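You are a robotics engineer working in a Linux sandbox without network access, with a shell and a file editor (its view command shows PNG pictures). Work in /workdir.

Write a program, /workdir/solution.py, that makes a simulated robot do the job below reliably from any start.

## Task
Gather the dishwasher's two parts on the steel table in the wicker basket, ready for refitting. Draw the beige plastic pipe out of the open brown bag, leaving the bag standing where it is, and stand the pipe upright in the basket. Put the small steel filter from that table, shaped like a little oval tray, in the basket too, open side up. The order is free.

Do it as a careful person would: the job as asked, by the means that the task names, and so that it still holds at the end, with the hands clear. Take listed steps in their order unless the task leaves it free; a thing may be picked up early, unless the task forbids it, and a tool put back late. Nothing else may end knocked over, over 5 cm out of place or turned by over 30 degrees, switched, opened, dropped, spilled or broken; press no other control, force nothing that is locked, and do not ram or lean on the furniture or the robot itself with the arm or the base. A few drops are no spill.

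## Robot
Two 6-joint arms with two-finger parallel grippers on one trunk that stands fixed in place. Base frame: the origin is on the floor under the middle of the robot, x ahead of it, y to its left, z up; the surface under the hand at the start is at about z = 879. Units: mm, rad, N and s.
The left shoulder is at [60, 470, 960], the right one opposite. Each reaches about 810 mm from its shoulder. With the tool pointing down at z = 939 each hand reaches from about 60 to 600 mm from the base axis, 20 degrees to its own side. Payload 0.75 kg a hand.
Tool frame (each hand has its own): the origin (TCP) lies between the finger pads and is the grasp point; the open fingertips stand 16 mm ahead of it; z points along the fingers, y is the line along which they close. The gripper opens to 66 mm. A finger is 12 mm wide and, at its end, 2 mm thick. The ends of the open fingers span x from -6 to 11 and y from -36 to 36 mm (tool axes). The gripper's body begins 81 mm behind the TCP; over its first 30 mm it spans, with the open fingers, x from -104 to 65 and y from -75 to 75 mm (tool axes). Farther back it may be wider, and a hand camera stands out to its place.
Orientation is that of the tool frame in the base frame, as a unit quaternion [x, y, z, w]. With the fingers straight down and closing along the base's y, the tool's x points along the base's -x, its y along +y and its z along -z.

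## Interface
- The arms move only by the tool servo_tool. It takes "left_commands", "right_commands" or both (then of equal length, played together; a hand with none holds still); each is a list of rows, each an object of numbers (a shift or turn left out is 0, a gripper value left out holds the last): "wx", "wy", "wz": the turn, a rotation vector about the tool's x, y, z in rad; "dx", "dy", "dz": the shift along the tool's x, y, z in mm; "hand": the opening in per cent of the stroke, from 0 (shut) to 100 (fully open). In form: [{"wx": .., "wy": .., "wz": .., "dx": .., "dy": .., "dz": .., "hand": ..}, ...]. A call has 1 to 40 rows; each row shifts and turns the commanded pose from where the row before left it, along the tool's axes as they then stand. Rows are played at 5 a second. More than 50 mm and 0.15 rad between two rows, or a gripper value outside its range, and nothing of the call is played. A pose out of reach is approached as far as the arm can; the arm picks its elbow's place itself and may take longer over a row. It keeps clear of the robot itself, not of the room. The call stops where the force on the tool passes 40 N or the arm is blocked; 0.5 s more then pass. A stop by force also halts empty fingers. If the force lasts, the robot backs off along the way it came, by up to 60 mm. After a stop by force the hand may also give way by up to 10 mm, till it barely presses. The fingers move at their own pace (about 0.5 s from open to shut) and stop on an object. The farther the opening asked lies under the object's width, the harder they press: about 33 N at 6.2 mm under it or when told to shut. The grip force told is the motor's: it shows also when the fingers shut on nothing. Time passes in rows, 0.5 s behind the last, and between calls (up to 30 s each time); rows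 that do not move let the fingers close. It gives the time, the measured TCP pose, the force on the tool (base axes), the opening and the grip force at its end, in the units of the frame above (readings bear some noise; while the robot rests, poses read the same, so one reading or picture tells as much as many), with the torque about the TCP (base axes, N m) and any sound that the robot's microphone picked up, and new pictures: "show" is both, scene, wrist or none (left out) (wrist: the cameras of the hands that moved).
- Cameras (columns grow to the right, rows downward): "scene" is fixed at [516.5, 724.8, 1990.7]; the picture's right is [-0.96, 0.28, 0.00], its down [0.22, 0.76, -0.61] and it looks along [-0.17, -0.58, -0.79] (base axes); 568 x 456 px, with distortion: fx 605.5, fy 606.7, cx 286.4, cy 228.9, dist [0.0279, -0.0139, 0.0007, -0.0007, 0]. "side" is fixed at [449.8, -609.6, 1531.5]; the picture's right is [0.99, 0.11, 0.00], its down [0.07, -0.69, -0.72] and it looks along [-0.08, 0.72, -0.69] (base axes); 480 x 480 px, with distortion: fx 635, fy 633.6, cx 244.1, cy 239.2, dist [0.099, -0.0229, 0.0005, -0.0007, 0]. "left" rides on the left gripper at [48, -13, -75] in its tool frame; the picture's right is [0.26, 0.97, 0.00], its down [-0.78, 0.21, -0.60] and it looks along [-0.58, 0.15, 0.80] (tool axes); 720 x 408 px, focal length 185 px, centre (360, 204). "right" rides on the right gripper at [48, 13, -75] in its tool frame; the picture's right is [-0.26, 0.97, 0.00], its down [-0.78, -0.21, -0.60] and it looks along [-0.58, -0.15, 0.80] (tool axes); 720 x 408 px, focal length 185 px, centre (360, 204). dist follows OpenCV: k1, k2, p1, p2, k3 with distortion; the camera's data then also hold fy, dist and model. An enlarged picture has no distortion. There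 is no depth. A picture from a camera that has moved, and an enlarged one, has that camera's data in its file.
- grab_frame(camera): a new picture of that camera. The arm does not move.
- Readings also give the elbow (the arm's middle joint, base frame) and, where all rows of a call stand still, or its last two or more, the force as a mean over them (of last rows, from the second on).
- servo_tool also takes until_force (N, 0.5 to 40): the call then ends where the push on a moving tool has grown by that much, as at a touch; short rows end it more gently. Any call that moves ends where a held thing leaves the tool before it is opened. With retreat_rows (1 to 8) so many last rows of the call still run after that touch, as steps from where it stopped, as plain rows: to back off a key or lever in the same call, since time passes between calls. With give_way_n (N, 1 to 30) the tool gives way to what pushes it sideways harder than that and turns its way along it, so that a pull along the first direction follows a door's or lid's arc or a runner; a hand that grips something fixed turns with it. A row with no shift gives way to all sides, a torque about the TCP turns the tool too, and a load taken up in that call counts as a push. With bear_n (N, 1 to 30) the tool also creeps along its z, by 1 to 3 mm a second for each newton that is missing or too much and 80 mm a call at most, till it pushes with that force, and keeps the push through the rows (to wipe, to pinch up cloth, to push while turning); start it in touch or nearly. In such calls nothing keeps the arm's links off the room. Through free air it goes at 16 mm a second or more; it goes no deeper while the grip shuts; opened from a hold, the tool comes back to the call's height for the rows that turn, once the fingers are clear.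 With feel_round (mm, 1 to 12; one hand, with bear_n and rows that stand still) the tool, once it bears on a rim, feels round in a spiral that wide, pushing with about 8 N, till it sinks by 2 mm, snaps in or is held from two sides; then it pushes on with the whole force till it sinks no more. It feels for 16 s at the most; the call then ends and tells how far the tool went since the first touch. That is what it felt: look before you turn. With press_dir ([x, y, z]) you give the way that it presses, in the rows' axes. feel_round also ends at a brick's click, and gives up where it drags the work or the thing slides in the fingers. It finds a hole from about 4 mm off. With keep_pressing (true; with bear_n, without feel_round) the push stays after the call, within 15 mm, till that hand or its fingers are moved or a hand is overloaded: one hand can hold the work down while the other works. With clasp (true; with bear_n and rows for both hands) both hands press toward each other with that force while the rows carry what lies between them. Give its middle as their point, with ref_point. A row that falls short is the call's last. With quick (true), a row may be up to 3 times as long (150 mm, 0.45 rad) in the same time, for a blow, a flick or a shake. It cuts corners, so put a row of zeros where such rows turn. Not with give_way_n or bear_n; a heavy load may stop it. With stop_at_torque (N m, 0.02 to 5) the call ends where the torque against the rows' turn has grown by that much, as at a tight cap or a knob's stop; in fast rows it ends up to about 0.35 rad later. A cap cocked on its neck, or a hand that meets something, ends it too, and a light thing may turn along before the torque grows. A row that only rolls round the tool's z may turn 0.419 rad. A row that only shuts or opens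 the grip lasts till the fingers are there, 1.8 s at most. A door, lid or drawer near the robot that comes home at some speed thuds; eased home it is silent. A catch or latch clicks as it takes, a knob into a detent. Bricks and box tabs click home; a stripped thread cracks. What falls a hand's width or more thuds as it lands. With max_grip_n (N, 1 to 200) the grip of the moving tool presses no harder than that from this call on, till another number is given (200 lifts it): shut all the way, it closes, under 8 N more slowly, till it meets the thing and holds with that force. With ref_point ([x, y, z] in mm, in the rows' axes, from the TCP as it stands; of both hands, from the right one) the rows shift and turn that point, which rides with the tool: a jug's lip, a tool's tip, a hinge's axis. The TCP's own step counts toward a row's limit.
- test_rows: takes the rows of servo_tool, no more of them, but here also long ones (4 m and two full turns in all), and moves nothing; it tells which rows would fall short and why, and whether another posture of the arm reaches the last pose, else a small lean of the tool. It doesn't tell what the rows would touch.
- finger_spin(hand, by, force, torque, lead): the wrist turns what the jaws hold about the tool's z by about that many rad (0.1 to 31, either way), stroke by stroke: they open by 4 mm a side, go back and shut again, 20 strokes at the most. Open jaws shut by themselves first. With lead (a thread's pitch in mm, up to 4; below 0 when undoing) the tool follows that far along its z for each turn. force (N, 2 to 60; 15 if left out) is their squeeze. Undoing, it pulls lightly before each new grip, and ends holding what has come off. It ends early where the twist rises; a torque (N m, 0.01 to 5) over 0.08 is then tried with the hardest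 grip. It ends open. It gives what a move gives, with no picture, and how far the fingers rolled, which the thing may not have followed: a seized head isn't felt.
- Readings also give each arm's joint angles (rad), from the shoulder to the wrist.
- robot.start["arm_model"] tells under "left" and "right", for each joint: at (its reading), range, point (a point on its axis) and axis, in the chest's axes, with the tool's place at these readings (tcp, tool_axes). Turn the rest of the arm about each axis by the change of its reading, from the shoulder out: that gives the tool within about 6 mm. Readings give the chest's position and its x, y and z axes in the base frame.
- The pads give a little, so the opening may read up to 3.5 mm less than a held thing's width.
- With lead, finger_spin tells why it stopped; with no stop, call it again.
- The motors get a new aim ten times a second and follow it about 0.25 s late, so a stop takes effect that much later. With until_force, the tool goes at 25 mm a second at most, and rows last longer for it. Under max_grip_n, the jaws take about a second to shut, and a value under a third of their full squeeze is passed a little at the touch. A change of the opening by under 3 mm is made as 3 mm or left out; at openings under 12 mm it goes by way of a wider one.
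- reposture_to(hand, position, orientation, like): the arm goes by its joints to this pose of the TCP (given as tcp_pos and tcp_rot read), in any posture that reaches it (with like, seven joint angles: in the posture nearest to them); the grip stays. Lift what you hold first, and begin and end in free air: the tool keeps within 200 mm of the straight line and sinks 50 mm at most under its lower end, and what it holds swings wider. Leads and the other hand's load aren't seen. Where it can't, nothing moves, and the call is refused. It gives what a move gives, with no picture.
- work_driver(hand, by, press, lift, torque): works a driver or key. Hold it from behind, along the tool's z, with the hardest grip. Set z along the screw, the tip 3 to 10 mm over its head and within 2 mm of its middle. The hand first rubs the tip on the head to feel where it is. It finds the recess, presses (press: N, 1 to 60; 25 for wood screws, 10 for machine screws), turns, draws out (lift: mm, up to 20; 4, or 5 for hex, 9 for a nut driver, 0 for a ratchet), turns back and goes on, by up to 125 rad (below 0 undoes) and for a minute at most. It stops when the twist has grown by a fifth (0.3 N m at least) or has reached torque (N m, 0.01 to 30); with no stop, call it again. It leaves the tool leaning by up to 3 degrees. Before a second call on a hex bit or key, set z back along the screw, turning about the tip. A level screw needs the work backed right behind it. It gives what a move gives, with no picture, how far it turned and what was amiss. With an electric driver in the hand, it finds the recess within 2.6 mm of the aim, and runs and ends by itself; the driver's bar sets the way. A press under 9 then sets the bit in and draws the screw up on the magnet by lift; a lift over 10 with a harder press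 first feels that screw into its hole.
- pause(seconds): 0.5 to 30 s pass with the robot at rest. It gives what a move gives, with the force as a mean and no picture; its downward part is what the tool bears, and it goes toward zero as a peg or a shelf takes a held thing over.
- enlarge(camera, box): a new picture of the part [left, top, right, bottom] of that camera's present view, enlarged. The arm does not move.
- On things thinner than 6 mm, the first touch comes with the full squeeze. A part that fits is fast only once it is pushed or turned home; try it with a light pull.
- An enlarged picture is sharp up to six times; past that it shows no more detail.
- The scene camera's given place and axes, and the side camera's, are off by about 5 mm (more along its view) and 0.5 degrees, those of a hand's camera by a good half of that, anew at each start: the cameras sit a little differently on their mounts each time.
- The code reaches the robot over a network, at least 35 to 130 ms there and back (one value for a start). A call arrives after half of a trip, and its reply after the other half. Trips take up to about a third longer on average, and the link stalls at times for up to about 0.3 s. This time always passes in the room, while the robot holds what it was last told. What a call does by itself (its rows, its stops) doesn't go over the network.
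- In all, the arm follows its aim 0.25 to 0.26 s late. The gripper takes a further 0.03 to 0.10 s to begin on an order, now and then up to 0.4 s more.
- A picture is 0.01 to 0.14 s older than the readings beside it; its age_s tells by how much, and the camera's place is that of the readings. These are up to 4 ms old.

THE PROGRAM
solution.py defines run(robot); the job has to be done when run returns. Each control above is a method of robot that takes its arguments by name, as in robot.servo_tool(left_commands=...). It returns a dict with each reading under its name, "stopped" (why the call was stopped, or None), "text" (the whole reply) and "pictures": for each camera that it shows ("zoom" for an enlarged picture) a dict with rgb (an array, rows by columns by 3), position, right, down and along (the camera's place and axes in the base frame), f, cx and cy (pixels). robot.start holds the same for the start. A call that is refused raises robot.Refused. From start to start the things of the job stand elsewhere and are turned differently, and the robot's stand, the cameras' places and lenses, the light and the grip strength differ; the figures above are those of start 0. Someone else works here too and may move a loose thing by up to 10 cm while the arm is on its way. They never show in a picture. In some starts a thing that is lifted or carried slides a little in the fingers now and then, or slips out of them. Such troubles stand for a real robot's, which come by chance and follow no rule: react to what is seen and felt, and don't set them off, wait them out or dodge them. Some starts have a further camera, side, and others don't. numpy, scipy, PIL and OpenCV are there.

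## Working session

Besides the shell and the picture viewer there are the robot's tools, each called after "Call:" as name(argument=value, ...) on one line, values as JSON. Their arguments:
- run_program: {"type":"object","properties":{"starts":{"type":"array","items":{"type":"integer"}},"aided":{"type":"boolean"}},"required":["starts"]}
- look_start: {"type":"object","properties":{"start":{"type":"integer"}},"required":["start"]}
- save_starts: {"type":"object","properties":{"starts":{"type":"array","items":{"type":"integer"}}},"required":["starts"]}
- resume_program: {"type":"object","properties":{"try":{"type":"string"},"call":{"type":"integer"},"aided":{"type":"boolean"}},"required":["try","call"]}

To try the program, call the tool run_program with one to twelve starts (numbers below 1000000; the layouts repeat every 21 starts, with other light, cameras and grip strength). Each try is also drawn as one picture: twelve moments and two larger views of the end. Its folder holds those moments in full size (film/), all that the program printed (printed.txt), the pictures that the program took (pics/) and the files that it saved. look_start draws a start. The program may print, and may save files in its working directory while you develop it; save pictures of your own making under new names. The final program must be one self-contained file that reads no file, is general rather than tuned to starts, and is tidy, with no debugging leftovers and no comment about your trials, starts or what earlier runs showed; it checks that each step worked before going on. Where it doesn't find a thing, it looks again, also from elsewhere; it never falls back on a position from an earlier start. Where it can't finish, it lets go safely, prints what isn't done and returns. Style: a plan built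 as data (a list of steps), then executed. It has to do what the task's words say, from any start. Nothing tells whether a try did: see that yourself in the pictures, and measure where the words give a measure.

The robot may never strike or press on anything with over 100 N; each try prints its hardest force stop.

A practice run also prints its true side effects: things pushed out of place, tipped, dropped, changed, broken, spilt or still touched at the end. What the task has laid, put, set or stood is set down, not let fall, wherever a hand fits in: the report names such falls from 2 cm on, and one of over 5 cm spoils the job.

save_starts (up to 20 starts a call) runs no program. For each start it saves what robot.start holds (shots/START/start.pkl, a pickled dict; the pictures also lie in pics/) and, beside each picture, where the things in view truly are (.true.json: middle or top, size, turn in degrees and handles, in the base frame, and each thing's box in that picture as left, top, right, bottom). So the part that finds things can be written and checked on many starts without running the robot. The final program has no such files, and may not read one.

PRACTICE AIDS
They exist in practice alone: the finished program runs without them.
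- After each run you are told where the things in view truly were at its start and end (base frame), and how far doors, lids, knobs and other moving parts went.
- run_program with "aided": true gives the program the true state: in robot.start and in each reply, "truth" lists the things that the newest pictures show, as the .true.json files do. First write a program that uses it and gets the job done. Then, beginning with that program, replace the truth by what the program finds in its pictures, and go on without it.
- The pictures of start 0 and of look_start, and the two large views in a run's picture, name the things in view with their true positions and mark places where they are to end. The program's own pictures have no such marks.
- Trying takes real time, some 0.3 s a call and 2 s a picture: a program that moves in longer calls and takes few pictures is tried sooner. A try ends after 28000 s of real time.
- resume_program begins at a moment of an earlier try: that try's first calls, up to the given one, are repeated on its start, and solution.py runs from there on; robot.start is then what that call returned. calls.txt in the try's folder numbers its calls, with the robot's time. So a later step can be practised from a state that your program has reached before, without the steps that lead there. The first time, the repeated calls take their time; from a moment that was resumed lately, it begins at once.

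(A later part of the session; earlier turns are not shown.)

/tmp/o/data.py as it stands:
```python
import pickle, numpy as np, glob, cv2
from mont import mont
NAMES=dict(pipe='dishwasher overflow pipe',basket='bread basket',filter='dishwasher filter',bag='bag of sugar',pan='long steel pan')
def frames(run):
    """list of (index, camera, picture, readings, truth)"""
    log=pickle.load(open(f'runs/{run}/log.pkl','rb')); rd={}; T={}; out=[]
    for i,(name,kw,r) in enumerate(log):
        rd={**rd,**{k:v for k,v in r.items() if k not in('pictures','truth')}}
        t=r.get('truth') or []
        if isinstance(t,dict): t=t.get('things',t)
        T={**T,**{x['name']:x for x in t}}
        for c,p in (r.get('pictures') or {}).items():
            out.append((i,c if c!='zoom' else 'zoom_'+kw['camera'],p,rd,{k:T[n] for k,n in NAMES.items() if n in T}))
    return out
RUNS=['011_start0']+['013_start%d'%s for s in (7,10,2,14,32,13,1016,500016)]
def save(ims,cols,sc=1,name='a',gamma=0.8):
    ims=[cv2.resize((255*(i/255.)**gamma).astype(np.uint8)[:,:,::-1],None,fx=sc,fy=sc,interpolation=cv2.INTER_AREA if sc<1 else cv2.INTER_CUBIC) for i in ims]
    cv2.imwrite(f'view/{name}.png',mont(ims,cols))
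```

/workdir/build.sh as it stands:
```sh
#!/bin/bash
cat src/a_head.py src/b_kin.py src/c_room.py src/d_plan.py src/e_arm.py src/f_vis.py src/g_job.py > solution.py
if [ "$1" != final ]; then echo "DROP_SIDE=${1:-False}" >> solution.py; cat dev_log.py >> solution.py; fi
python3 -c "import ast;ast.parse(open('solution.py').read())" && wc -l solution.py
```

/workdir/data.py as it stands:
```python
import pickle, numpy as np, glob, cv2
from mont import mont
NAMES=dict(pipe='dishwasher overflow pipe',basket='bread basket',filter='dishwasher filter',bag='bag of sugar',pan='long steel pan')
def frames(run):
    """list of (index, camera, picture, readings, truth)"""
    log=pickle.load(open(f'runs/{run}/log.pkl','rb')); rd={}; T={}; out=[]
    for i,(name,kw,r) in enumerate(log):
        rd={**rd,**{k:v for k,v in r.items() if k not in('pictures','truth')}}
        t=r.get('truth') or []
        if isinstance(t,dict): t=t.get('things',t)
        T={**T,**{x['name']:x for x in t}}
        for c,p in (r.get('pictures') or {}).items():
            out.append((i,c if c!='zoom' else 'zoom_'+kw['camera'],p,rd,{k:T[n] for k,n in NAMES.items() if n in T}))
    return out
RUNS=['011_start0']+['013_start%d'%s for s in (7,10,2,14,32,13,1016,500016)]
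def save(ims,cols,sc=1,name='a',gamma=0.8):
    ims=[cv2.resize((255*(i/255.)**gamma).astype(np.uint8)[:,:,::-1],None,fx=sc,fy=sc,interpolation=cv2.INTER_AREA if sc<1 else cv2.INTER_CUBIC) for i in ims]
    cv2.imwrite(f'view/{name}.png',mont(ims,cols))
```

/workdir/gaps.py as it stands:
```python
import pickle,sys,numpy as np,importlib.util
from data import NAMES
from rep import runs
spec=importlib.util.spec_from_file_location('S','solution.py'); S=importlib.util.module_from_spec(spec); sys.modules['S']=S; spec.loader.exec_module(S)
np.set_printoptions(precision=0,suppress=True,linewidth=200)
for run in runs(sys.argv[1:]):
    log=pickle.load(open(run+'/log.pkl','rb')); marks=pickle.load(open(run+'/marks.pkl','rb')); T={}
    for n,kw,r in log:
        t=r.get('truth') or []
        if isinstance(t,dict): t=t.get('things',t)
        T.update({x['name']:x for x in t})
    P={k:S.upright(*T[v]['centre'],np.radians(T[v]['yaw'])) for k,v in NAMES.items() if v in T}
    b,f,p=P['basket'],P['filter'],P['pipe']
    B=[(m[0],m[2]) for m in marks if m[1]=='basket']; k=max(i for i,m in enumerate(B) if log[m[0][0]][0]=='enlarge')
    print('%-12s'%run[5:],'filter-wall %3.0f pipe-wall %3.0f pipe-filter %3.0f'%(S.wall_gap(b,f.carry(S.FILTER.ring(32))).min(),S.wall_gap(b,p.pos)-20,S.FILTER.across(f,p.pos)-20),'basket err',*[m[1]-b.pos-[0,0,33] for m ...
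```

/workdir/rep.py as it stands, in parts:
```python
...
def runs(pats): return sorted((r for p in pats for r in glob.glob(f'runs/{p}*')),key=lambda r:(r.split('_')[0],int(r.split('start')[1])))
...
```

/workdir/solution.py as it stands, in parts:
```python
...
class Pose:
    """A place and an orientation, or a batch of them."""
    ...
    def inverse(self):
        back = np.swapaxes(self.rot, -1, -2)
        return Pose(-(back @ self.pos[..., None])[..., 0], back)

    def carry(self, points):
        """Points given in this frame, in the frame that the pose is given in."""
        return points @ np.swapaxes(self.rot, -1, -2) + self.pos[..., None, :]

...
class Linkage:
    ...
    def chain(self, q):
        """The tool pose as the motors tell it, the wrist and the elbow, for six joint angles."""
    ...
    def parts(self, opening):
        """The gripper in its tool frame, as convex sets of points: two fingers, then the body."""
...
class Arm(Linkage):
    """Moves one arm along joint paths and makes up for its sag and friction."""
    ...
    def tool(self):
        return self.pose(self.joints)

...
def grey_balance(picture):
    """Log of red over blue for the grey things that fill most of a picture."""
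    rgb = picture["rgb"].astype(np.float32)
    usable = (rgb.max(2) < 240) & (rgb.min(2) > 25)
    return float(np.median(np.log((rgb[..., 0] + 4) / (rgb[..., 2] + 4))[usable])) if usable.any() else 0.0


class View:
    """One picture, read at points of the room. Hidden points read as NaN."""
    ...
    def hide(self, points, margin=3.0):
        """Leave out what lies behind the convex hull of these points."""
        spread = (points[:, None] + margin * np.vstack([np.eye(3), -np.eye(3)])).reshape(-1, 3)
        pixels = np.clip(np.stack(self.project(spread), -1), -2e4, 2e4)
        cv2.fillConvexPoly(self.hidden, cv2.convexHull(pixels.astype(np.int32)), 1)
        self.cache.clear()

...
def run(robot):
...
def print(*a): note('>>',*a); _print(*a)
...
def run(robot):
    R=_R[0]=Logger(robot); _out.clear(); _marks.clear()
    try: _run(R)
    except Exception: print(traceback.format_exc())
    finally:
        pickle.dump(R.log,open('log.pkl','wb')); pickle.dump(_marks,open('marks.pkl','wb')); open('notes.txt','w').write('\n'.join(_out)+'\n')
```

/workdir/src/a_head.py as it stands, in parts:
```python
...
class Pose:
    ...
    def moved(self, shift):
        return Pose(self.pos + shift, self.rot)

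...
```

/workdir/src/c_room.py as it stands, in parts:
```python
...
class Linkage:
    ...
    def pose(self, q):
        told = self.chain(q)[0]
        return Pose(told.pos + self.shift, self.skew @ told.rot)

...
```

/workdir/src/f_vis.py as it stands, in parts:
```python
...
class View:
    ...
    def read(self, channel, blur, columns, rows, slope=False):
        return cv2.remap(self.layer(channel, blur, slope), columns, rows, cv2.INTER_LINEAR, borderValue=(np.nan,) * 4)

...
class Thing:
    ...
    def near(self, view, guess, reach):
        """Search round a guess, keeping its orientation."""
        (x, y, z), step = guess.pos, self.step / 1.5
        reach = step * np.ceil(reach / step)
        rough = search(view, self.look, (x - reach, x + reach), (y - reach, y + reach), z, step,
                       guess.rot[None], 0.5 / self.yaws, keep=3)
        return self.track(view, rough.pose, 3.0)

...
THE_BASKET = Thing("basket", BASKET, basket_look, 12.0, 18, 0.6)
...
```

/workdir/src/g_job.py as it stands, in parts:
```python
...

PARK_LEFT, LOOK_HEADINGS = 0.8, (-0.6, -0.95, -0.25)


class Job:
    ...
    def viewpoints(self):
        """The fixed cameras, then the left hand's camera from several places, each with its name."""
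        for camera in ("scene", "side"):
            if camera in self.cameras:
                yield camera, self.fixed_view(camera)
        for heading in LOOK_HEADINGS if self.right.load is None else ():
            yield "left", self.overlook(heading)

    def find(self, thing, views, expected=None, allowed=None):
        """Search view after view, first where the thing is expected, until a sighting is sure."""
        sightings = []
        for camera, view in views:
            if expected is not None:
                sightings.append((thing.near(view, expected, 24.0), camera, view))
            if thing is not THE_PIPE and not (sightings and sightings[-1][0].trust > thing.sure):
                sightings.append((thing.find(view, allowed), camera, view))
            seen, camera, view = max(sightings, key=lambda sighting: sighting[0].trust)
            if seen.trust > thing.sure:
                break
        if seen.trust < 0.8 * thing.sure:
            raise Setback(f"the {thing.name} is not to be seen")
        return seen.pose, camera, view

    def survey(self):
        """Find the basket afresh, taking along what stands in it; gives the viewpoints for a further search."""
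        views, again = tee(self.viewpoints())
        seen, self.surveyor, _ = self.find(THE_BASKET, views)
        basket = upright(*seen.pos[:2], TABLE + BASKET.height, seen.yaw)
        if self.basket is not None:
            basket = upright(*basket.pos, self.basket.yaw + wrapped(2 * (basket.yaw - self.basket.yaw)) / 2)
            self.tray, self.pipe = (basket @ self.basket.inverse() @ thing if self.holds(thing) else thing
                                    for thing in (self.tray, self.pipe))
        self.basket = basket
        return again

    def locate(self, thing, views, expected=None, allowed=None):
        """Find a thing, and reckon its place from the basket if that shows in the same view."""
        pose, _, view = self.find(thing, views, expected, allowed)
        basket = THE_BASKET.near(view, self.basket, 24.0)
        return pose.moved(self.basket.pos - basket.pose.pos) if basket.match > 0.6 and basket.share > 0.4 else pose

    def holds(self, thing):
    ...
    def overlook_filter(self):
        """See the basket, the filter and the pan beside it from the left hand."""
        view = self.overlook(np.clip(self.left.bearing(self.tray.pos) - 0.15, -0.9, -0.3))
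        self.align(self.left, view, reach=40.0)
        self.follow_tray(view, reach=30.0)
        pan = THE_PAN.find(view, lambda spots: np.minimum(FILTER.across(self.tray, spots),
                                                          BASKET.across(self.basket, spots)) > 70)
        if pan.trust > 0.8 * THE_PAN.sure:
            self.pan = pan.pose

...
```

```bash
cd /workdir && python3 - <<'EOF'
p='src/g_job.py'; s=open(p).read()
def rep(a,b,n=1):
    global s
    assert s.count(a)==n,(a,s.count(a)); s=s.replace(a,b)
rep('''PARK_LEFT, LOOK_HEADINGS = 0.8, (-0.6, -0.95, -0.25)
''','''PARK_LEFT, LOOK_HEADINGS = 0.8, (-0.6, -0.95, -0.25)
CAMERA_DOUBT = 64.0  # How far two cameras may disagree on a place.
''')
rep('reach=40.0','reach=CAMERA_DOUBT',3)
rep('''        for camera in ("scene", "side"):
''','''        for camera in ("side", "scene") if self.surveyor == "side" else ("scene", "side"):
''')
rep('''            if seen.trust > thing.sure:
                break
''','''            as_expected = expected is not None and np.linalg.norm(seen.pose.pos - expected.pos) < 6
            if seen.trust > (0.8 if as_expected else 1.0) * thing.sure:
                break
''')
rep('self.find(THE_BASKET, views)','self.find(THE_BASKET, views, self.basket)')
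rep('''        basket = THE_BASKET.near(view, self.basket, 24.0)
        return pose.moved(self.basket.pos - basket.pose.pos) if basket.match > 0.6 and basket.share > 0.4 else pose
''','''        basket = THE_BASKET.near(view, self.basket, CAMERA_DOUBT)
        return pose.moved(self.basket.pos - basket.pose.pos) if basket.match > 0.55 and basket.share > 0.4 else pose
''')
open(p,'w').write(s)
EOF
./build.sh; sed -n '/def viewpoints/,/def holds/p' src/g_job.py
```

```text
1427 solution.py
    def viewpoints(self):
        """The fixed cameras, then the left hand's camera from several places, each with its name."""
        for camera in ("side", "scene") if self.surveyor == "side" else ("scene", "side"):
            if camera in self.cameras:
                yield camera, self.fixed_view(camera)
        for heading in LOOK_HEADINGS if self.right.load is None else ():
            yield "left", self.overlook(heading)

    def find(self, thing, views, expected=None, allowed=None):
        """Search view after view, first where the thing is expected, until a sighting is sure."""
        sightings = []
        for camera, view in views:
            if expected is not None:
                sightings.append((thing.near(view, expected, 24.0), camera, view))
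            if thing is not THE_PIPE and not (sightings and sightings[-1][0].trust > thing.sure):
                sightings.append((thing.find(view, allowed), camera, view))
            seen, camera, view = max(sightings, key=lambda sighting: sighting[0].trust)
            as_expected = expected is not None and np.linalg.norm(seen.pose.pos - expected.pos) < 6
            if seen.trust > (0.8 if as_expected else 1.0) * thing.sure:
                break
        if seen.trust < 0.8 * thing.sure:
            raise Setback(f"the {thing.name} is not to be seen")
        return seen.pose, camera, view

    def survey(self):
        """Find the basket afresh, taking along what stands in it; gives the viewpoints for a further search."""
        views, again = tee(self.viewpoints())
        seen, self.surveyor, _ = self.find(THE_BASKET, views, self.basket)
        basket = upright(*seen.pos[:2], TABLE + BASKET.height, seen.yaw)
        if self.basket is not None:
            basket = upright(*basket.pos, self.basket.yaw + wrapped(2 * (basket.yaw - self.basket.yaw)) / 2)
            self.tray, self.pipe = (basket @ self.basket.inverse() @ thing if self.holds(thing) else thing
                                    for thing in (self.tray, self.pipe))
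        self.basket = basket
        return again

    def locate(self, thing, views, expected=None, allowed=None):
        """Find a thing, and reckon its place from the basket if that shows in the same view."""
        pose, _, view = self.find(thing, views, expected, allowed)
        basket = THE_BASKET.near(view, self.basket, CAMERA_DOUBT)
        return pose.moved(self.basket.pos - basket.pose.pos) if basket.match > 0.55 and basket.share > 0.4 else pose

    def holds(self, thing):
```

```bash
cd /workdir && cat > t_reach.py <<'EOF'
import pickle,sys,re,numpy as np,importlib.util,multiprocessing as mp
from rep import runs
spec=importlib.util.spec_from_file_location('S','solution.py'); S=importlib.util.module_from_spec(spec); sys.modules['S']=S; spec.loader.exec_module(S)
def job(run):
    log=pickle.load(open(run+'/log.pkl','rb')); marks=pickle.load(open(run+'/marks.pkl','rb')); N=open(run+'/notes.txt').read(); out=[]; S._depth[0]=5
    rng=np.random.default_rng(len(N))
    for step,hand,name,thing in (('look over the filter','left','basket',S.THE_BASKET),('face the pipe','right','pipe',S.THE_CAP),('look into the basket','right','basket',S.THE_BASKET)):
        for i in map(int,re.findall('== '+step+r'.*\n(?:\s+STOP.*\n)*\s+near '+name+r' #\[(\d+)\]',N)):
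            m=[m for m in marks if m[0]==[i] and m[1]==name][0]; rd={}
            for n,kw,r in log[:i]: rd.update(r)
            arm=S.Arm(None,hand,rd); pic=log[i][2]['pictures'][hand]
            v=S.View(pic,S.grey_balance(log[0][2]['pictures'][hand]),6.0); mount=arm.chain(arm.joints)[0].inverse()@v.camera
            v.camera=S.Pose(m[4],m[5]); tool=v.camera@mount.inverse()
            for part in arm.parts(round(arm.opening))[:3]: v.hide(tool.carry(part))
            e=[]
            for k in range(2):
                g=S.Pose(m[2]+np.r_[rng.uniform(-45,45,2),rng.normal()*4],m[3]); s=thing.near(v,g,64.0); e.append(np.linalg.norm(s.pose.pos-m[2]))
            out.append('%s%s %.0f,%.0f(%.2f %.2f)'%(hand[0],name[0],*e,s.match,s.share))
    return '%-14s'%run[5:]+' '.join(out)
if __name__=='__main__':
    with mp.Pool(2) as P: print('\n'.join(P.map(job,runs(['019','020','021','022']))))
EOF
OMP_NUM_THREADS=1 python3 t_reach.py | cut -c1-200
```

```text
019_start7    lb 18,3(0.73 0.70) rp 3,2(0.92 1.00) rb 1,1(0.86 1.00)
019_start9    lb 1,0(0.81 0.75) rp 1,1(0.81 1.00) rb 0,0(0.83 0.75)
019_start10   lb 15,8(0.69 0.85) rp 1,1(0.87 1.00) rb 0,0(0.80 0.72)
019_start18   lb 1,1(0.78 0.80) rp 0,1(0.80 1.00) rb 0,0(0.79 0.80)
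020_start2100 lb 0,0(0.83 0.75) lb 0,3(0.81 0.74) rp 1,0(0.78 1.00) rb 0,0(0.81 0.71)
020_start2101 lb 1,2(0.71 0.84) lb 1,2(0.72 0.49) lb 1,0(0.76 0.68) rp 1,2(0.81 1.00) rb 0,0(0.76 0.74)
020_start2102 lb 0,2(0.73 0.76) lb 2,1(0.75 0.59) lb 0,2(0.74 0.58) lb 1,1(0.74 0.55) lb 3,3(0.74 0.53) lb 1,0(0.76 0.58) lb 1,0(0.74 0.57) rp 1,0(0.81 1.00) rb 0,0(0.82 1.00)
020_start2103 lb 1,3(0.77 0.84) lb 0,1(0.71 0.63) rp 1,0(0.77 1.00) rb 0,0(0.83 0.74)
020_start2104 lb 2,1(0.75 0.55) rp 1,1(0.80 1.00) rb 0,0(0.87 0.54)
020_start2105 lb 2,1(0.78 0.69) lb 0,6(0.73 0.58) rp 1,1(0.79 1.00) rb 0,0(0.79 0.96)
020_start2106 lb 0,5(0.66 0.74) lb 4,11(0.70 0.62) rp 2,0(0.84 1.00) rb 0,0(0.79 0.81)
020_start2107 lb 4,10(0.69 0.73) rp 1,0(0.87 1.00) rb 0,0(0.83 1.00)
020_start2108 lb 0,0(0.77 0.74) rp 1,0(0.80 1.00) rb 0,0(0.80 0.71)
020_start2109 lb 1,0(0.77 0.78) rp 0,0(0.79 1.00) rb 0,0(0.79 0.75)
020_start2110 lb 1,1(0.66 0.84) lb 9,13(0.66 0.49) rp 0,0(0.84 1.00) rp 1,2(0.86 1.00) rp 1,0(0.86 1.00) rb 2,1(0.81 0.67) rb 1,1(0.82 0.65) rb 2,1(0.83 0.63)
020_start2111 lb 1,0(0.77 0.75) rp 1,1(0.74 0.87) rb 0,0(0.68 0.76)
021_start2    lb 3,1(0.72 0.71) rp 1,1(0.80 1.00) rb 2,2(0.75 0.68)
021_start23   lb 4,3(0.71 0.71) lb 0,2(0.74 0.45) rp 3,2(0.78 1.00) rb 0,0(0.72 1.00)
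021_start44   lb 2,2(0.69 0.75) lb 6,1(0.68 0.52) lb 1,3(0.71 0.48) lb 0,3(0.68 0.51) rp 3,3(0.78 1.00) rb 0,1(0.77 0.91)
021_start49   lb 1,2(0.68 0.75) lb 13,10(0.67 0.44) rp 0,0(0.89 1.00) rb 0,0(0.86 1.00)
021_start52   lb 0,14(0.72 0.90) rp 1,0(0.87 1.00) rb 0,0(0.83 0.64)
021_start56   lb 15,7(0.65 0.68) rp 0,1(0.78 1.00) rb 1,0(0.83 0.71)
021_start65   lb 1,1(0.70 0.74) lb 6,6(0.75 0.41) rp 0,1(0.86 1.00) rb 0,0(0.86 0.66)
021_start86   lb 0,1(0.70 0.72) rp 1,0(0.84 1.00) rb 1,1(0.78 0.61)
021_start2102 lb 1,1(0.72 0.74) lb 0,3(0.73 0.50) lb 3,1(0.75 0.50) lb 0,0(0.74 0.48) lb 1,9(0.76 0.45) lb 0,1(0.77 0.45) lb 0,1(0.73 0.46) rp 2,1(0.80 1.00) rb 0,0(0.82 1.00)
021_start2110 lb 24,6(0.67 0.85) rp 1,2(0.80 1.00) rb 2,0(0.81 0.66)
022_start44   lb 1,2(0.70 0.76) rp 0,1(0.79 1.00) rb 0,0(0.81 0.73)
022_start52   lb 0,0(0.73 0.89) lb 3,1(0.72 0.50) rp 1,1(0.89 1.00) rb 0,0(0.86 0.65)
022_start56   lb 10,22(0.69 0.70) rp 0,0(0.80 1.00) rb 0,0(0.81 0.85)
022_start2102 lb 0,0(0.73 0.76) lb 1,0(0.76 0.61) rp 0,0(0.82 1.00) rb 0,0(0.79 0.92)
022_start2110 lb 3,1(0.66 0.84) lb 10,13(0.69 0.54) rp 0,1(0.82 1.00) rp 3,3(0.84 1.00) rb 1,0(0.87 0.65) rb 0,0(0.76 0.83)
```

Call:
run_program(starts=[3000,3001,3002,3003,3004,3005,3006,3007,3008,3009,3010,3011], aided=true)

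```text
start 3000: the program ran to its end; ended at 155 s after 83 calls; force stops 0; side effects: none; picture: runs/023_start3000/film.png
truly, at the start (base frame, mm): dishwasher overflow pipe middle [441.0, -100.0, 968.0], turned 180.0 degrees; bread basket middle [476.0, 64.0, 911.0], turned -176.0 degrees; dishwasher filter middle [485.0, 232.0, 895.0], turned 46.0 degrees; bag of sugar middle [441.0, -100.0, 948.0], turned 180.0 degrees; long steel pan middle [500.0, 418.0, 929.0], turned -180.0 degrees; spoon drawer middle [460.0, 48.0, 758.0], slid to 0.0 (shut 0.0, open 384.0)
truly, at the end (base frame, mm): dishwasher overflow pipe middle [534.0, 53.0, 969.0], turned -155.0 degrees; bread basket middle [476.0, 64.0, 911.0], turned -176.0 degrees; dishwasher filter middle [442.0, 66.0, 899.0], turned -84.0 degrees; wash rack middle [575.0, -564.0, 921.0], turned -90.0 degrees; fork middle [450.0, 588.0, 884.0], turned 180.0 degrees; soup spoon middle [450.0, 538.0, 884.0], turned -180.0 degrees; hood washer spray arm middle [575.0, -564.0, 808.0], turned to 0.0 degrees (shut 0.0, open 360.0); long steel pan middle [500.0, 418.0, 929.0], turned -180.0 degrees; hood washer power switch middle [261.0, -414.0, 728.0], turned to -0.0 degrees (shut 0.0, open 50.0); ramekin drawer middle [460.0, 488.0, 758.0], slid to 0.0 (shut 0.0, open 384.0); hood washer start button middle [271.0, -804.0, 740.0], slid to -0.0 (shut 0.0, open 5.0)
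truly, parts that move: spoon drawer slides from 0 (shut) to 384 (open) mm: 0 at the start, 0 to 0 on the way, 0 at the end; ramekin drawer slides from 0 (shut) to 384 (open) mm: 0 at the start, 0 to 0 on the way, 0 at the end; hood washer power switch turns from 0 (shut) to 50 (open) degrees: -0 at the start, -0 to -0 on the way, -0 at the end; hood washer spray arm turns from 0 (shut) to 360 (open) degrees: 0 at the start, 0 to 0 on the way, 0 at the end; hood washer start button slides from 0 (shut) to 5 (open) mm: -0 at the start, -0 to -0 on the way, -0 at the end
Done: the filter lies in the basket, open side up
Done: the pipe stands upright in the basket

start 3001: the program ran to its end; ended at 149 s after 80 calls; force stops 0; side effects: none; picture: runs/023_start3001/film.png
truly, at the start (base frame, mm): dishwasher overflow pipe middle [520.0, -116.0, 968.0], turned 180.0 degrees; bread basket middle [509.0, 46.0, 911.0], turned -166.0 degrees; dishwasher filter middle [408.0, 258.0, 895.0], turned -76.0 degrees; wash rack middle [575.0, -514.0, 921.0], turned -90.0 degrees; bag of sugar middle [520.0, -116.0, 948.0], turned 180.0 degrees; hood washer spray arm middle [575.0, -514.0, 808.0], turned to 0.0 degrees (shut 0.0, open 360.0); spoon drawer middle [460.0, 98.0, 758.0], slid to 0.0 (shut 0.0, open 384.0)
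truly, at the end (base frame, mm): dishwasher overflow pipe middle [459.0, 11.0, 969.0], turned -140.0 degrees; bread basket middle [509.0, 46.0, 911.0], turned -165.0 degrees; dishwasher filter middle [548.0, 53.0, 899.0], turned -39.0 degrees; fork middle [450.0, 638.0, 884.0], turned 180.0 degrees; soup spoon middle [450.0, 588.0, 884.0], turned -180.0 degrees; wash rack middle [575.0, -514.0, 921.0], turned -90.0 degrees; hood washer spray arm middle [575.0, -514.0, 808.0], turned to 0.0 degrees (shut 0.0, open 360.0); long steel pan middle [500.0, 468.0, 929.0], turned -180.0 degrees
truly, parts that move: hood washer spray arm turns from 0 (shut) to 360 (open) degrees: 0 at the start, 0 to 0 on the way, 0 at the end; spoon drawer slides from 0 (shut) to 384 (open) mm: 0 at the start, 0 to 0 on the way, 0 at the end; ramekin drawer slides from 0 (shut) to 384 (open) mm: 0 at the start, 0 to 0 on the way, 0 at the end; hood washer start button slides from 0 (shut) to 5 (open) mm: -0 at the start, -0 to -0 on the way, -0 at the end; hood washer power switch turns from 0 (shut) to 50 (open) degrees: -0 at the start, -0 to -0 on the way, -0 at the end
Done: the filter lies in the basket, open side up
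Done: the pipe stands upright in the basket

start 3002: the program ran to its end; ended at 193 s after 109 calls; force stops 4, the hardest at 40 N; side effects: none; picture: runs/023_start3002/film.png
truly, at the start (base frame, mm): dishwasher overflow pipe middle [508.0, -100.0, 968.0], turned 180.0 degrees; bread basket middle [532.0, 40.0, 911.0], turned 4.0 degrees; dishwasher filter middle [410.0, 250.0, 895.0], turned -89.0 degrees; bag of sugar middle [508.0, -100.0, 948.0], turned 180.0 degrees; long steel pan middle [550.0, 418.0, 929.0], turned 180.0 degrees
truly, at the end (base frame, mm): dishwasher overflow pipe middle [475.0, 64.0, 969.0], turned -137.0 degrees; bread basket middle [532.0, 40.0, 911.0], turned 4.0 degrees; dishwasher filter middle [567.0, 40.0, 899.0], turned -140.0 degrees; fork middle [500.0, 688.0, 884.0], turned 180.0 degrees; soup spoon middle [500.0, 638.0, 884.0], turned 180.0 degrees; fork middle [500.0, 588.0, 884.0], turned 180.0 degrees; wash rack middle [625.0, -564.0, 921.0], turned -90.0 degrees; soup spoon middle [500.0, 538.0, 884.0], turned 180.0 degrees; hood washer spray arm middle [625.0, -564.0, 808.0], turned to 0.0 degrees (shut 0.0, open 360.0); hood washer power switch middle [311.0, -414.0, 728.0], turned to -0.0 degrees (shut 0.0, open 50.0); long steel pan middle [550.0, 418.0, 929.0], turned 180.0 degrees
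truly, parts that move: spoon drawer slides from 0 (shut) to 384 (open) mm: 0 at the start, 0 to 0 on the way, 0 at the end; hood washer power switch turns from 0 (shut) to 50 (open) degrees: -0 at the start, -0 to -0 on the way, -0 at the end; hood washer spray arm turns from 0 (shut) to 360 (open) degrees: 0 at the start, 0 to 0 on the way, 0 at the end; hood washer start button slides from 0 (shut) to 5 (open) mm: -0 at the start, -0 to -0 on the way, -0 at the end; ramekin drawer slides from 0 (shut) to 384 (open) mm: 0 at the start, 0 to 0 on the way, 0 at the end
draw the pipe out of the bag: the load slipped out of the right hand
Done: the filter lies in the basket, open side up
Done: the pipe stands upright in the basket

start 3003: the program ran to its end; ended at 147 s after 78 calls; force stops 0; side effects: none; picture: runs/023_start3003/film.png
truly, at the start (base frame, mm): dishwasher overflow pipe middle [401.0, -150.0, 968.0], turned 180.0 degrees; bread basket middle [391.0, 16.0, 911.0], turned 176.0 degrees; dishwasher filter middle [505.0, 196.0, 895.0], turned -59.0 degrees; bag of sugar middle [401.0, -150.0, 948.0], turned 180.0 degrees; long steel pan middle [500.0, 368.0, 929.0], turned 180.0 degrees; soup spoon middle [450.0, 488.0, 884.0], turned 180.0 degrees; spoon drawer middle [460.0, -2.0, 758.0], slid to 0.0 (shut 0.0, open 384.0)
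truly, at the end (base frame, mm): dishwasher overflow pipe middle [446.0, 29.0, 969.0], turned -152.0 degrees; bread basket middle [391.0, 16.0, 911.0], turned 176.0 degrees; dishwasher filter middle [352.0, 16.0, 899.0], turned -91.0 degrees; wash rack middle [575.0, -614.0, 921.0], turned -90.0 degrees; fork middle [450.0, 538.0, 884.0], turned 180.0 degrees; soup spoon middle [450.0, 488.0, 884.0], turned 180.0 degrees; hood washer spray arm middle [575.0, -614.0, 808.0], turned to 0.0 degrees (shut 0.0, open 360.0); hood washer power switch middle [261.0, -464.0, 728.0], turned to -0.0 degrees (shut 0.0, open 50.0); long steel pan middle [500.0, 368.0, 929.0], turned 180.0 degrees; bag of sugar middle [401.0, -150.0, 948.0], turned 180.0 degrees
truly, parts that move: spoon drawer slides from 0 (shut) to 384 (open) mm: 0 at the start, 0 to 0 on the way, 0 at the end; ramekin drawer slides from 0 (shut) to 384 (open) mm: 0 at the start, 0 to 0 on the way, 0 at the end; hood washer spray arm turns from 0 (shut) to 360 (open) degrees: 0 at the start, 0 to 0 on the way, 0 at the end; hood washer power switch turns from 0 (shut) to 50 (open) degrees: -0 at the start, -0 to -0 on the way, -0 at the end
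Done: the filter lies in the basket, open side up
Done: the pipe stands upright in the basket

start 3004: the program ran to its end; ended at 167 s after 89 calls; force stops 0; side effects: none; picture: runs/023_start3004/film.png
truly, at the start (base frame, mm): dishwasher overflow pipe middle [441.0, -150.0, 968.0], turned 180.0 degrees; bread basket middle [477.0, 26.0, 911.0], turned -2.0 degrees; dishwasher filter middle [434.0, 189.0, 895.0], turned 164.0 degrees; bag of sugar middle [441.0, -150.0, 948.0], turned 180.0 degrees; long steel pan middle [550.0, 368.0, 929.0], turned 180.0 degrees
truly, at the end (base frame, mm): dishwasher overflow pipe middle [404.0, -5.0, 969.0], turned -145.0 degrees; bread basket middle [477.0, 26.0, 911.0], turned -2.0 degrees; dishwasher filter middle [492.0, 30.0, 899.0], turned 169.0 degrees; wash rack middle [625.0, -614.0, 921.0], turned -90.0 degrees; fork middle [500.0, 538.0, 884.0], turned 180.0 degrees; soup spoon middle [500.0, 488.0, 884.0], turned 180.0 degrees; hood washer spray arm middle [625.0, -614.0, 808.0], turned to 0.0 degrees (shut 0.0, open 360.0); bag of sugar middle [441.0, -150.0, 948.0], turned 180.0 degrees
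truly, parts that move: spoon drawer slides from 0 (shut) to 384 (open) mm: 0 at the start, 0 to 0 on the way, 0 at the end; hood washer spray arm turns from 0 (shut) to 360 (open) degrees: 0 at the start, 0 to 0 on the way, 0 at the end; hood washer power switch turns from 0 (shut) to 50 (open) degrees: -0 at the start, -0 to -0 on the way, -0 at the end; ramekin drawer slides from 0 (shut) to 384 (open) mm: 0 at the start, 0 to 0 on the way, 0 at the end; cutlery dryer start button slides from 0 (shut) to 5 (open) mm: -0 at the start, -0 to -0 on the way, -0 at the end
reach for the filter: the filter is not where it was
Done: the filter lies in the basket, open side up
Done: the pipe stands upright in the basket

start 3005: the program ran to its end; ended at 148 s after 83 calls; force stops 0; side effects: none; picture: runs/023_start3005/film.png
truly, at the start (base frame, mm): dishwasher overflow pipe middle [656.0, -100.0, 968.0], turned 180.0 degrees; bread basket middle [599.0, 80.0, 911.0], turned -158.0 degrees; dishwasher filter middle [674.0, 256.0, 895.0], turned -15.0 degrees; long steel pan middle [550.0, 418.0, 929.0], turned 180.0 degrees; hood washer start button middle [321.0, -804.0, 740.0], slid to -0.0 (shut 0.0, open 5.0)
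truly, at the end (base frame, mm): dishwasher overflow pipe middle [550.0, 33.0, 969.0], turned -170.0 degrees; bread basket middle [599.0, 80.0, 911.0], turned -158.0 degrees; dishwasher filter middle [617.0, 87.0, 899.0], turned -25.0 degrees; wash rack middle [625.0, -564.0, 921.0], turned -90.0 degrees; hood washer spray arm middle [625.0, -564.0, 808.0], turned to 0.0 degrees (shut 0.0, open 360.0); hood washer power switch middle [311.0, -414.0, 728.0], turned to -0.0 degrees (shut 0.0, open 50.0); hood washer start button middle [321.0, -804.0, 740.0], slid to -0.0 (shut 0.0, open 5.0); long steel pan middle [550.0, 418.0, 929.0], turned 180.0 degrees; hood washer overflow pipe middle [391.0, -314.0, 720.0], turned 180.0 degrees
truly, parts that move: hood washer start button slides from 0 (shut) to 5 (open) mm: -0 at the start, -0 to -0 on the way, -0 at the end; spoon drawer slides from 0 (shut) to 384 (open) mm: 0 at the start, 0 to 0 on the way, 0 at the end; hood washer power switch turns from 0 (shut) to 50 (open) degrees: -0 at the start, -0 to -0 on the way, -0 at the end; hood washer spray arm turns from 0 (shut) to 360 (open) degrees: 0 at the start, 0 to 0 on the way, 0 at the end; ramekin drawer slides from 0 (shut) to 384 (open) mm: 0 at the start, 0 to 0 on the way, 0 at the end
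Done: the filter lies in the basket, open side up
Done: the pipe stands upright in the basket

start 3006: the program ran to its end; ended at 146 s after 79 calls; force stops 0; side effects: none; picture: runs/023_start3006/film.png
truly, at the start (base frame, mm): dishwasher overflow pipe middle [595.0, -100.0, 968.0], turned 180.0 degrees; bread basket middle [568.0, 59.0, 911.0], turned -9.0 degrees; dishwasher filter middle [530.0, 206.0, 895.0], turned 4.0 degrees; wash rack middle [575.0, -564.0, 921.0], turned -90.0 degrees; hood washer spray arm middle [575.0, -564.0, 808.0], turned to 0.0 degrees (shut 0.0, open 360.0); hood washer start button middle [271.0, -804.0, 740.0], slid to -0.0 (shut 0.0, open 5.0); spoon drawer middle [460.0, 48.0, 758.0], slid to 0.0 (shut 0.0, open 384.0); long steel pan middle [500.0, 418.0, 929.0], turned -180.0 degrees; bag of sugar middle [595.0, -100.0, 948.0], turned 180.0 degrees
truly, at the end (base frame, mm): dishwasher overflow pipe middle [508.0, 79.0, 969.0], turned -150.0 degrees; bread basket middle [568.0, 59.0, 911.0], turned -9.0 degrees; dishwasher filter middle [607.0, 48.0, 899.0], turned 30.0 degrees; fork middle [450.0, 688.0, 884.0], turned 180.0 degrees; soup spoon middle [450.0, 638.0, 884.0], turned -180.0 degrees; wash rack middle [575.0, -564.0, 921.0], turned -90.0 degrees; fork middle [450.0, 588.0, 884.0], turned 180.0 degrees; soup spoon middle [450.0, 538.0, 884.0], turned -180.0 degrees; hood washer spray arm middle [575.0, -564.0, 808.0], turned to 0.0 degrees (shut 0.0, open 360.0); long steel pan middle [500.0, 418.0, 929.0], turned -180.0 degrees; hood washer power switch middle [261.0, -414.0, 728.0], turned to -0.0 degrees (shut 0.0, open 50.0); ramekin drawer middle [460.0, 488.0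, 758.0], slid to 0.0 (shut 0.0, open 384.0); hood washer start button middle [271.0, -804.0, 740.0], slid to -0.0 (shut 0.0, open 5.0)
truly, parts that move: hood washer spray arm turns from 0 (shut) to 360 (open) degrees: 0 at the start, 0 to 0 on the way, 0 at the end; hood washer start button slides from 0 (shut) to 5 (open) mm: -0 at the start, -0 to -0 on the way, -0 at the end; spoon drawer slides from 0 (shut) to 384 (open) mm: 0 at the start, 0 to 0 on the way, 0 at the end; ramekin drawer slides from 0 (shut) to 384 (open) mm: 0 at the start, 0 to 0 on the way, 0 at the end; hood washer power switch turns from 0 (shut) to 50 (open) degrees: -0 at the start, -0 to -0 on the way, -0 at the end
Done: the filter lies in the basket, open side up
Done: the pipe stands upright in the basket

start 3007: the program ran to its end; ended at 189 s after 102 calls; force stops 1, the hardest at 40 N; side effects: none; picture: runs/023_start3007/film.png
truly, at the start (base frame, mm): dishwasher overflow pipe middle [520.0, -104.0, 968.0], turned 180.0 degrees; bread basket middle [577.0, 61.0, 911.0], turned 14.0 degrees; dishwasher filter middle [491.0, 276.0, 895.0], turned -128.0 degrees; wash rack middle [575.0, -514.0, 921.0], turned -90.0 degrees; long steel pan middle [500.0, 468.0, 929.0], turned 180.0 degrees; hood washer spray arm middle [575.0, -514.0, 808.0], turned to 0.0 degrees (shut 0.0, open 360.0); bag of sugar middle [520.0, -104.0, 948.0], turned 180.0 degrees; spoon drawer middle [460.0, 98.0, 758.0], slid to 0.0 (shut 0.0, open 384.0)
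truly, at the end (base frame, mm): dishwasher overflow pipe middle [507.0, 71.0, 969.0], turned -130.0 degrees; bread basket middle [577.0, 60.0, 911.0], turned 14.0 degrees; dishwasher filter middle [596.0, 46.0, 899.0], turned 138.0 degrees; fork middle [450.0, 638.0, 884.0], turned 180.0 degrees; soup spoon middle [450.0, 588.0, 884.0], turned 180.0 degrees; wash rack middle [575.0, -514.0, 921.0], turned -90.0 degrees; long steel pan middle [500.0, 468.0, 929.0], turned 180.0 degrees; hood washer spray arm middle [575.0, -514.0, 808.0], turned to 0.0 degrees (shut 0.0, open 360.0); ramekin drawer middle [460.0, 538.0, 758.0], slid to 0.0 (shut 0.0, open 384.0)
truly, parts that move: hood washer spray arm turns from 0 (shut) to 360 (open) degrees: 0 at the start, 0 to 0 on the way, 0 at the end; spoon drawer slides from 0 (shut) to 384 (open) mm: 0 at the start, 0 to 0 on the way, 0 at the end; ramekin drawer slides from 0 (shut) to 384 (open) mm: 0 at the start, 0 to 0 on the way, 0 at the end; hood washer start button slides from 0 (shut) to 5 (open) mm: -0 at the start, -0 to -0 on the way, -0 at the end; hood washer power switch turns from 0 (shut) to 50 (open) degrees: -0 at the start, -0 to -0 on the way, -0 at the end
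draw the pipe out of the bag: the load slipped out of the right hand
Done: the filter lies in the basket, open side up
Done: the pipe stands upright in the basket

start 3008: the program ran to its end; ended at 171 s after 95 calls; force stops 1, the hardest at 40 N; side effects: none; picture: runs/023_start3008/film.png
truly, at the start (base frame, mm): dishwasher overflow pipe middle [460.0, -150.0, 968.0], turned 180.0 degrees; bread basket middle [563.0, 113.0, 911.0], turned -166.0 degrees; dishwasher filter middle [339.0, 187.0, 895.0], turned -21.0 degrees; wash rack middle [575.0, -614.0, 921.0], turned -90.0 degrees; hood washer spray arm middle [575.0, -614.0, 808.0], turned to 0.0 degrees (shut 0.0, open 360.0); long steel pan middle [500.0, 368.0, 929.0], turned -180.0 degrees; soup spoon middle [450.0, 488.0, 884.0], turned -180.0 degrees
truly, at the end (base frame, mm): dishwasher overflow pipe middle [506.0, 71.0, 969.0], turned -128.0 degrees; bread basket middle [563.0, 113.0, 911.0], turned -166.0 degrees; dishwasher filter middle [597.0, 107.0, 899.0], turned 19.0 degrees; fork middle [450.0, 638.0, 884.0], turned 180.0 degrees; soup spoon middle [450.0, 588.0, 884.0], turned -180.0 degrees; wash rack middle [575.0, -614.0, 921.0], turned -90.0 degrees; fork middle [450.0, 538.0, 884.0], turned 180.0 degrees; soup spoon middle [450.0, 488.0, 884.0], turned -180.0 degrees; hood washer spray arm middle [575.0, -614.0, 808.0], turned to 0.0 degrees (shut 0.0, open 360.0); hood washer power switch middle [261.0, -464.0, 728.0], turned to -0.0 degrees (shut 0.0, open 50.0); hood washer overflow pipe middle [341.0, -364.0, 720.0], turned -180.0 degrees; long steel pan middle [500.0, 368.0, 929.0], turned -180.0 degrees
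truly, parts that move: hood washer spray arm turns from 0 (shut) to 360 (open) degrees: 0 at the start, 0 to 0 on the way, 0 at the end; ramekin drawer slides from 0 (shut) to 384 (open) mm: 0 at the start, 0 to 0 on the way, 0 at the end; spoon drawer slides from 0 (shut) to 384 (open) mm: 0 at the start, 0 to 0 on the way, 0 at the end; hood washer power switch turns from 0 (shut) to 50 (open) degrees: -0 at the start, -0 to -0 on the way, -0 at the end
reach for the filter: the filter is not where it was
Done: the filter lies in the basket, open side up
Done: the pipe stands upright in the basket

start 3009: the program ran to its end; ended at 234 s after 126 calls; force stops 10, the hardest at 40 N; side effects: none; picture: runs/023_start3009/film.png
truly, at the start (base frame, mm): dishwasher overflow pipe middle [570.0, -149.0, 968.0], turned 180.0 degrees; bread basket middle [585.0, -4.0, 911.0], turned 171.0 degrees; dishwasher filter middle [564.0, 184.0, 895.0], turned -140.0 degrees; hood washer start button middle [321.0, -754.0, 740.0], slid to -0.0 (shut 0.0, open 5.0); bag of sugar middle [570.0, -149.0, 948.0], turned 180.0 degrees
truly, at the end (base frame, mm): dishwasher overflow pipe middle [521.0, -20.0, 969.0], turned -179.0 degrees; bread basket middle [585.0, -4.0, 911.0], turned 171.0 degrees; dishwasher filter middle [607.0, -16.0, 899.0], turned -95.0 degrees; soup spoon middle [500.0, 688.0, 884.0], turned 180.0 degrees; fork middle [500.0, 738.0, 884.0], turned 180.0 degrees; fork middle [500.0, 638.0, 884.0], turned 180.0 degrees; soup spoon middle [500.0, 588.0, 884.0], turned 180.0 degrees; wash rack middle [625.0, -514.0, 921.0], turned -90.0 degrees; hood washer spray arm middle [625.0, -514.0, 808.0], turned to 0.0 degrees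 (shut 0.0, open 360.0); long steel pan middle [550.0, 468.0, 929.0], turned 180.0 degrees; hood washer power switch middle [311.0, -364.0, 728.0], turned to -0.0 degrees (shut 0.0, open 50.0); ramekin drawer middle [510.0, 538.0, 758.0], slid to 0.0 (shut 0.0, open 384.0)
truly, parts that move: hood washer start button slides from 0 (shut) to 5 (open) mm: -0 at the start, -0 to -0 on the way, -0 at the end; spoon drawer slides from 0 (shut) to 384 (open) mm: 0 at the start, 0 to 0 on the way, 0 at the end; ramekin drawer slides from 0 (shut) to 384 (open) mm: 0 at the start, 0 to 0 on the way, 0 at the end; hood washer spray arm turns from 0 (shut) to 360 (open) degrees: 0 at the start, 0 to 0 on the way, 0 at the end; hood washer power switch turns from 0 (shut) to 50 (open) degrees: -0 at the start, -0 to -0 on the way, -0 at the end
reach for the filter: the filter is not where it was
last look: the filter is not to be seen
NOT DONE: the filter lies in the basket, open side up
Done: the pipe stands upright in the basket

start 3010: the program ran to its end; ended at 154 s after 80 calls; force stops 0; side effects: none; picture: runs/023_start3010/film.png
truly, at the start (base frame, mm): dishwasher overflow pipe middle [696.0, -100.0, 968.0], turned 180.0 degrees; bread basket middle [651.0, 57.0, 911.0], turned -165.0 degrees; dishwasher filter middle [549.0, 251.0, 895.0], turned -27.0 degrees; wash rack middle [575.0, -564.0, 921.0], turned -90.0 degrees; hood washer spray arm middle [575.0, -564.0, 808.0], turned to 0.0 degrees (shut 0.0, open 360.0); long steel pan middle [500.0, 418.0, 929.0], turned -180.0 degrees; spoon drawer middle [460.0, 48.0, 758.0], slid to 0.0 (shut 0.0, open 384.0)
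truly, at the end (base frame, mm): dishwasher overflow pipe middle [596.0, 10.0, 969.0], turned -178.0 degrees; bread basket middle [651.0, 57.0, 911.0], turned -165.0 degrees; dishwasher filter middle [666.0, 54.0, 899.0], turned -41.0 degrees; fork middle [450.0, 688.0, 884.0], turned 180.0 degrees; soup spoon middle [450.0, 638.0, 884.0], turned -180.0 degrees; wash rack middle [575.0, -564.0, 921.0], turned -90.0 degrees; fork middle [450.0, 588.0, 884.0], turned 180.0 degrees; soup spoon middle [450.0, 538.0, 884.0], turned -180.0 degrees; hood washer spray arm middle [575.0, -564.0, 808.0], turned to 0.0 degrees (shut 0.0, open 360.0); long steel pan middle [500.0, 418.0, 929.0], turned -180.0 degrees; hood washer power switch middle [261.0, -414.0, 728.0], turned to -0.0 degrees (shut 0.0, open 50.0); ramekin drawer middle [460.0, 488.0, 758.0], slid to 0.0 (shut 0.0, open 384.0)
truly, parts that move: hood washer spray arm turns from 0 (shut) to 360 (open) degrees: 0 at the start, 0 to 0 on the way, 0 at the end; spoon drawer slides from 0 (shut) to 384 (open) mm: 0 at the start, 0 to 0 on the way, 0 at the end; ramekin drawer slides from 0 (shut) to 384 (open) mm: 0 at the start, 0 to 0 on the way, 0 at the end; hood washer power switch turns from 0 (shut) to 50 (open) degrees: -0 at the start, -0 to -0 on the way, -0 at the end; hood washer start button slides from 0 (shut) to 5 (open) mm: -0 at the start, -0 to -0 on the way, -0 at the end
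Done: the filter lies in the basket, open side up
Done: the pipe stands upright in the basket

start 3011: the program ran to its end; ended at 157 s after 85 calls; force stops 0; side effects: none; picture: runs/023_start3011/film.png
truly, at the start (base frame, mm): dishwasher overflow pipe middle [467.0, -100.0, 968.0], turned 180.0 degrees; bread basket middle [507.0, 45.0, 911.0], turned -178.0 degrees; dishwasher filter middle [542.0, 244.0, 895.0], turned -34.0 degrees; bag of sugar middle [467.0, -100.0, 948.0], turned 180.0 degrees; long steel pan middle [550.0, 418.0, 929.0], turned 180.0 degrees
truly, at the end (base frame, mm): dishwasher overflow pipe middle [448.0, 63.0, 969.0], turned -154.0 degrees; bread basket middle [507.0, 45.0, 911.0], turned -178.0 degrees; dishwasher filter middle [545.0, 44.0, 899.0], turned -51.0 degrees; soup spoon middle [500.0, 638.0, 884.0], turned 180.0 degrees; fork middle [500.0, 688.0, 884.0], turned 180.0 degrees; fork middle [500.0, 588.0, 884.0], turned 180.0 degrees; soup spoon middle [500.0, 538.0, 884.0], turned 180.0 degrees; long steel pan middle [550.0, 418.0, 929.0], turned 180.0 degrees; wash rack middle [625.0, -564.0, 921.0], turned -90.0 degrees
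truly, parts that move: spoon drawer slides from 0 (shut) to 384 (open) mm: 0 at the start, 0 to 0 on the way, 0 at the end; hood washer power switch turns from 0 (shut) to 50 (open) degrees: -0 at the start, -0 to -0 on the way, -0 at the end; hood washer start button slides from 0 (shut) to 5 (open) mm: -0 at the start, -0 to -0 on the way, -0 at the end; ramekin drawer slides from 0 (shut) to 384 (open) mm: 0 at the start, 0 to 0 on the way, 0 at the end
Done: the filter lies in the basket, open side up
Done: the pipe stands upright in the basket
```

```bash
cd /workdir; python3 rep.py 023 | cut -c1-240; python3 gaps.py 023 | cut -c1-62
```

```text
023_start3000 t153 l w3.5 rel filter h-1 tilt9 w2.3; r w35.9 rel pipe h+0 tilt1 w35.9; moved {} tilt {'pipe': 2, 'filter': 14} stops 0 minmatch bas 0.54 fil 0.74 pip 0.59 bag 0.79 pan 0.85
023_start3001 t147 l w3.4 rel filter h+0 tilt0 w3.1; r w38.4 rel pipe h+0 tilt1 w37.8; moved {} tilt {'pipe': 2, 'filter': 13} stops 0 minmatch bas 0.63 fil 0.71 pip 0.53 bag 0.72 pan 0.79
023_start3002 t191 l w3.4 rel filter h+0 tilt4 w3.1; r w38.2 rel pipe h-1 tilt0 w3.4; r w37.7 rel pipe h+0 tilt3 w35.9; moved {} tilt {'pipe': 3, 'filter': 14} stops 5 minmatch bas 0.57 fil 0.72 pip 0.51 bag 0.67 pan 0.79
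       >> draw the pipe out of the bag: the load slipped out of the right hand
023_start3003 t146 l w3.2 rel filter h+0 tilt4 w3.2; r w37.2 rel pipe h+0 tilt1 w37.2; moved {} tilt {'pipe': 3, 'filter': 10} stops 0 minmatch bas 0.73 fil 0.74 pip 0.58 bag 0.75 pan 0.29
023_start3004 t165 l w3.2 rel filter h+0 tilt4 w2.9; r w36.7 rel pipe h+0 tilt1 w36.7; moved {} tilt {'pipe': 2, 'filter': 14} stops 0 minmatch bas 0.65 fil 0.11 pip 0.44 bag 0.76 pan 0.75
       >> reach for the filter: the filter is not where it was
023_start3005 t147 l w2.9 rel filter h-1 tilt11 w3.1; r w36.0 rel pipe h+0 tilt0 w36.1; moved {} tilt {'pipe': 2, 'filter': 17} stops 0 minmatch bas 0.58 fil 0.62 pip 0.61 bag 0.71 pan 0.78
023_start3006 t144 l w3.2 rel filter h+0 tilt0 w3.2; r w37.8 rel pipe h+0 tilt0 w37.8; moved {} tilt {'pipe': 2, 'filter': 14} stops 0 minmatch bas 0.64 fil 0.68 pip 0.60 bag 0.76 pan 0.83
023_start3007 t187 l w3.1 rel filter h+0 tilt5 w2.6; r w36.9 rel pipe h-1 tilt1 w9.6; r w37.7 rel pipe h+0 tilt1 w37.7; moved {} tilt {'pipe': 3, 'filter': 15} stops 2 minmatch bas 0.66 fil 0.79 pip 0.59 bag 0.66 pan 0.80
       >> draw the pipe out of the bag: the load slipped out of the right hand
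023_start3008 t169 l w3.2 rel filter h+0 tilt3 w2.5; r w35.6 rel pipe h+0 tilt0 w33.5; moved {} tilt {'pipe': 2, 'filter': 8} stops 1 minmatch bas 0.65 fil -0.06 pip 0.60 bag 0.78 pan 0.75
       >> reach for the filter: the filter is not where it was
023_start3009 t233 l w3.6 rel filter h+0 tilt1 w2.5; r w36.4 rel pipe h+0 tilt0 w36.4; moved {} tilt {'pipe': 2, 'filter': 16} stops 10 minmatch bas 0.54 fil 0.00 pip 0.62 bag 0.67 pan 0.80
       >> reach for the filter: the filter is not where it was
       >> last look: the filter is not to be seen
       >> NOT DONE: the filter lies in the basket, open side up
023_start3010 t152 l w3.0 rel filter h-1 tilt13 w2.5; r w36.2 rel pipe h+0 tilt1 w36.2; moved {} tilt {'pipe': 2, 'filter': 21} stops 0 minmatch bas 0.34 fil 0.77 pip 0.71 bag 0.66 pan 0.79
023_start3011 t153 l w2.8 rel filter h+0 tilt1 w3.2; r w36.0 rel pipe h+0 tilt0 w35.8; moved {} tilt {'pipe': 2, 'filter': 16} stops 0 minmatch bas 0.57 fil 0.42 pip 0.55 bag 0.66 pan 0.76
023_start3000 filter-wall  22 pipe-wall  31 pipe-filter  37 ba
023_start3001 filter-wall  23 pipe-wall  31 pipe-filter  38 ba
023_start3002 filter-wall  26 pipe-wall  25 pipe-filter  32 ba
023_start3003 filter-wall  24 pipe-wall  34 pipe-filter  40 ba
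023_start3004 filter-wall  32 pipe-wall  16 pipe-filter  27 ba
023_start3005 filter-wall  26 pipe-wall  25 pipe-filter  26 ba
023_start3006 filter-wall  21 pipe-wall  26 pipe-filter  38 ba
023_start3007 filter-wall   8 pipe-wall  23 pipe-filter  25 ba
023_start3008 filter-wall  24 pipe-wall  23 pipe-filter  32 ba
023_start3009 filter-wall  18 pipe-wall  27 pipe-filter  32 ba
023_start3010 filter-wall  19 pipe-wall  22 pipe-filter  26 ba
023_start3011 filter-wall  24 pipe-wall  30 pipe-filter  32 ba
```

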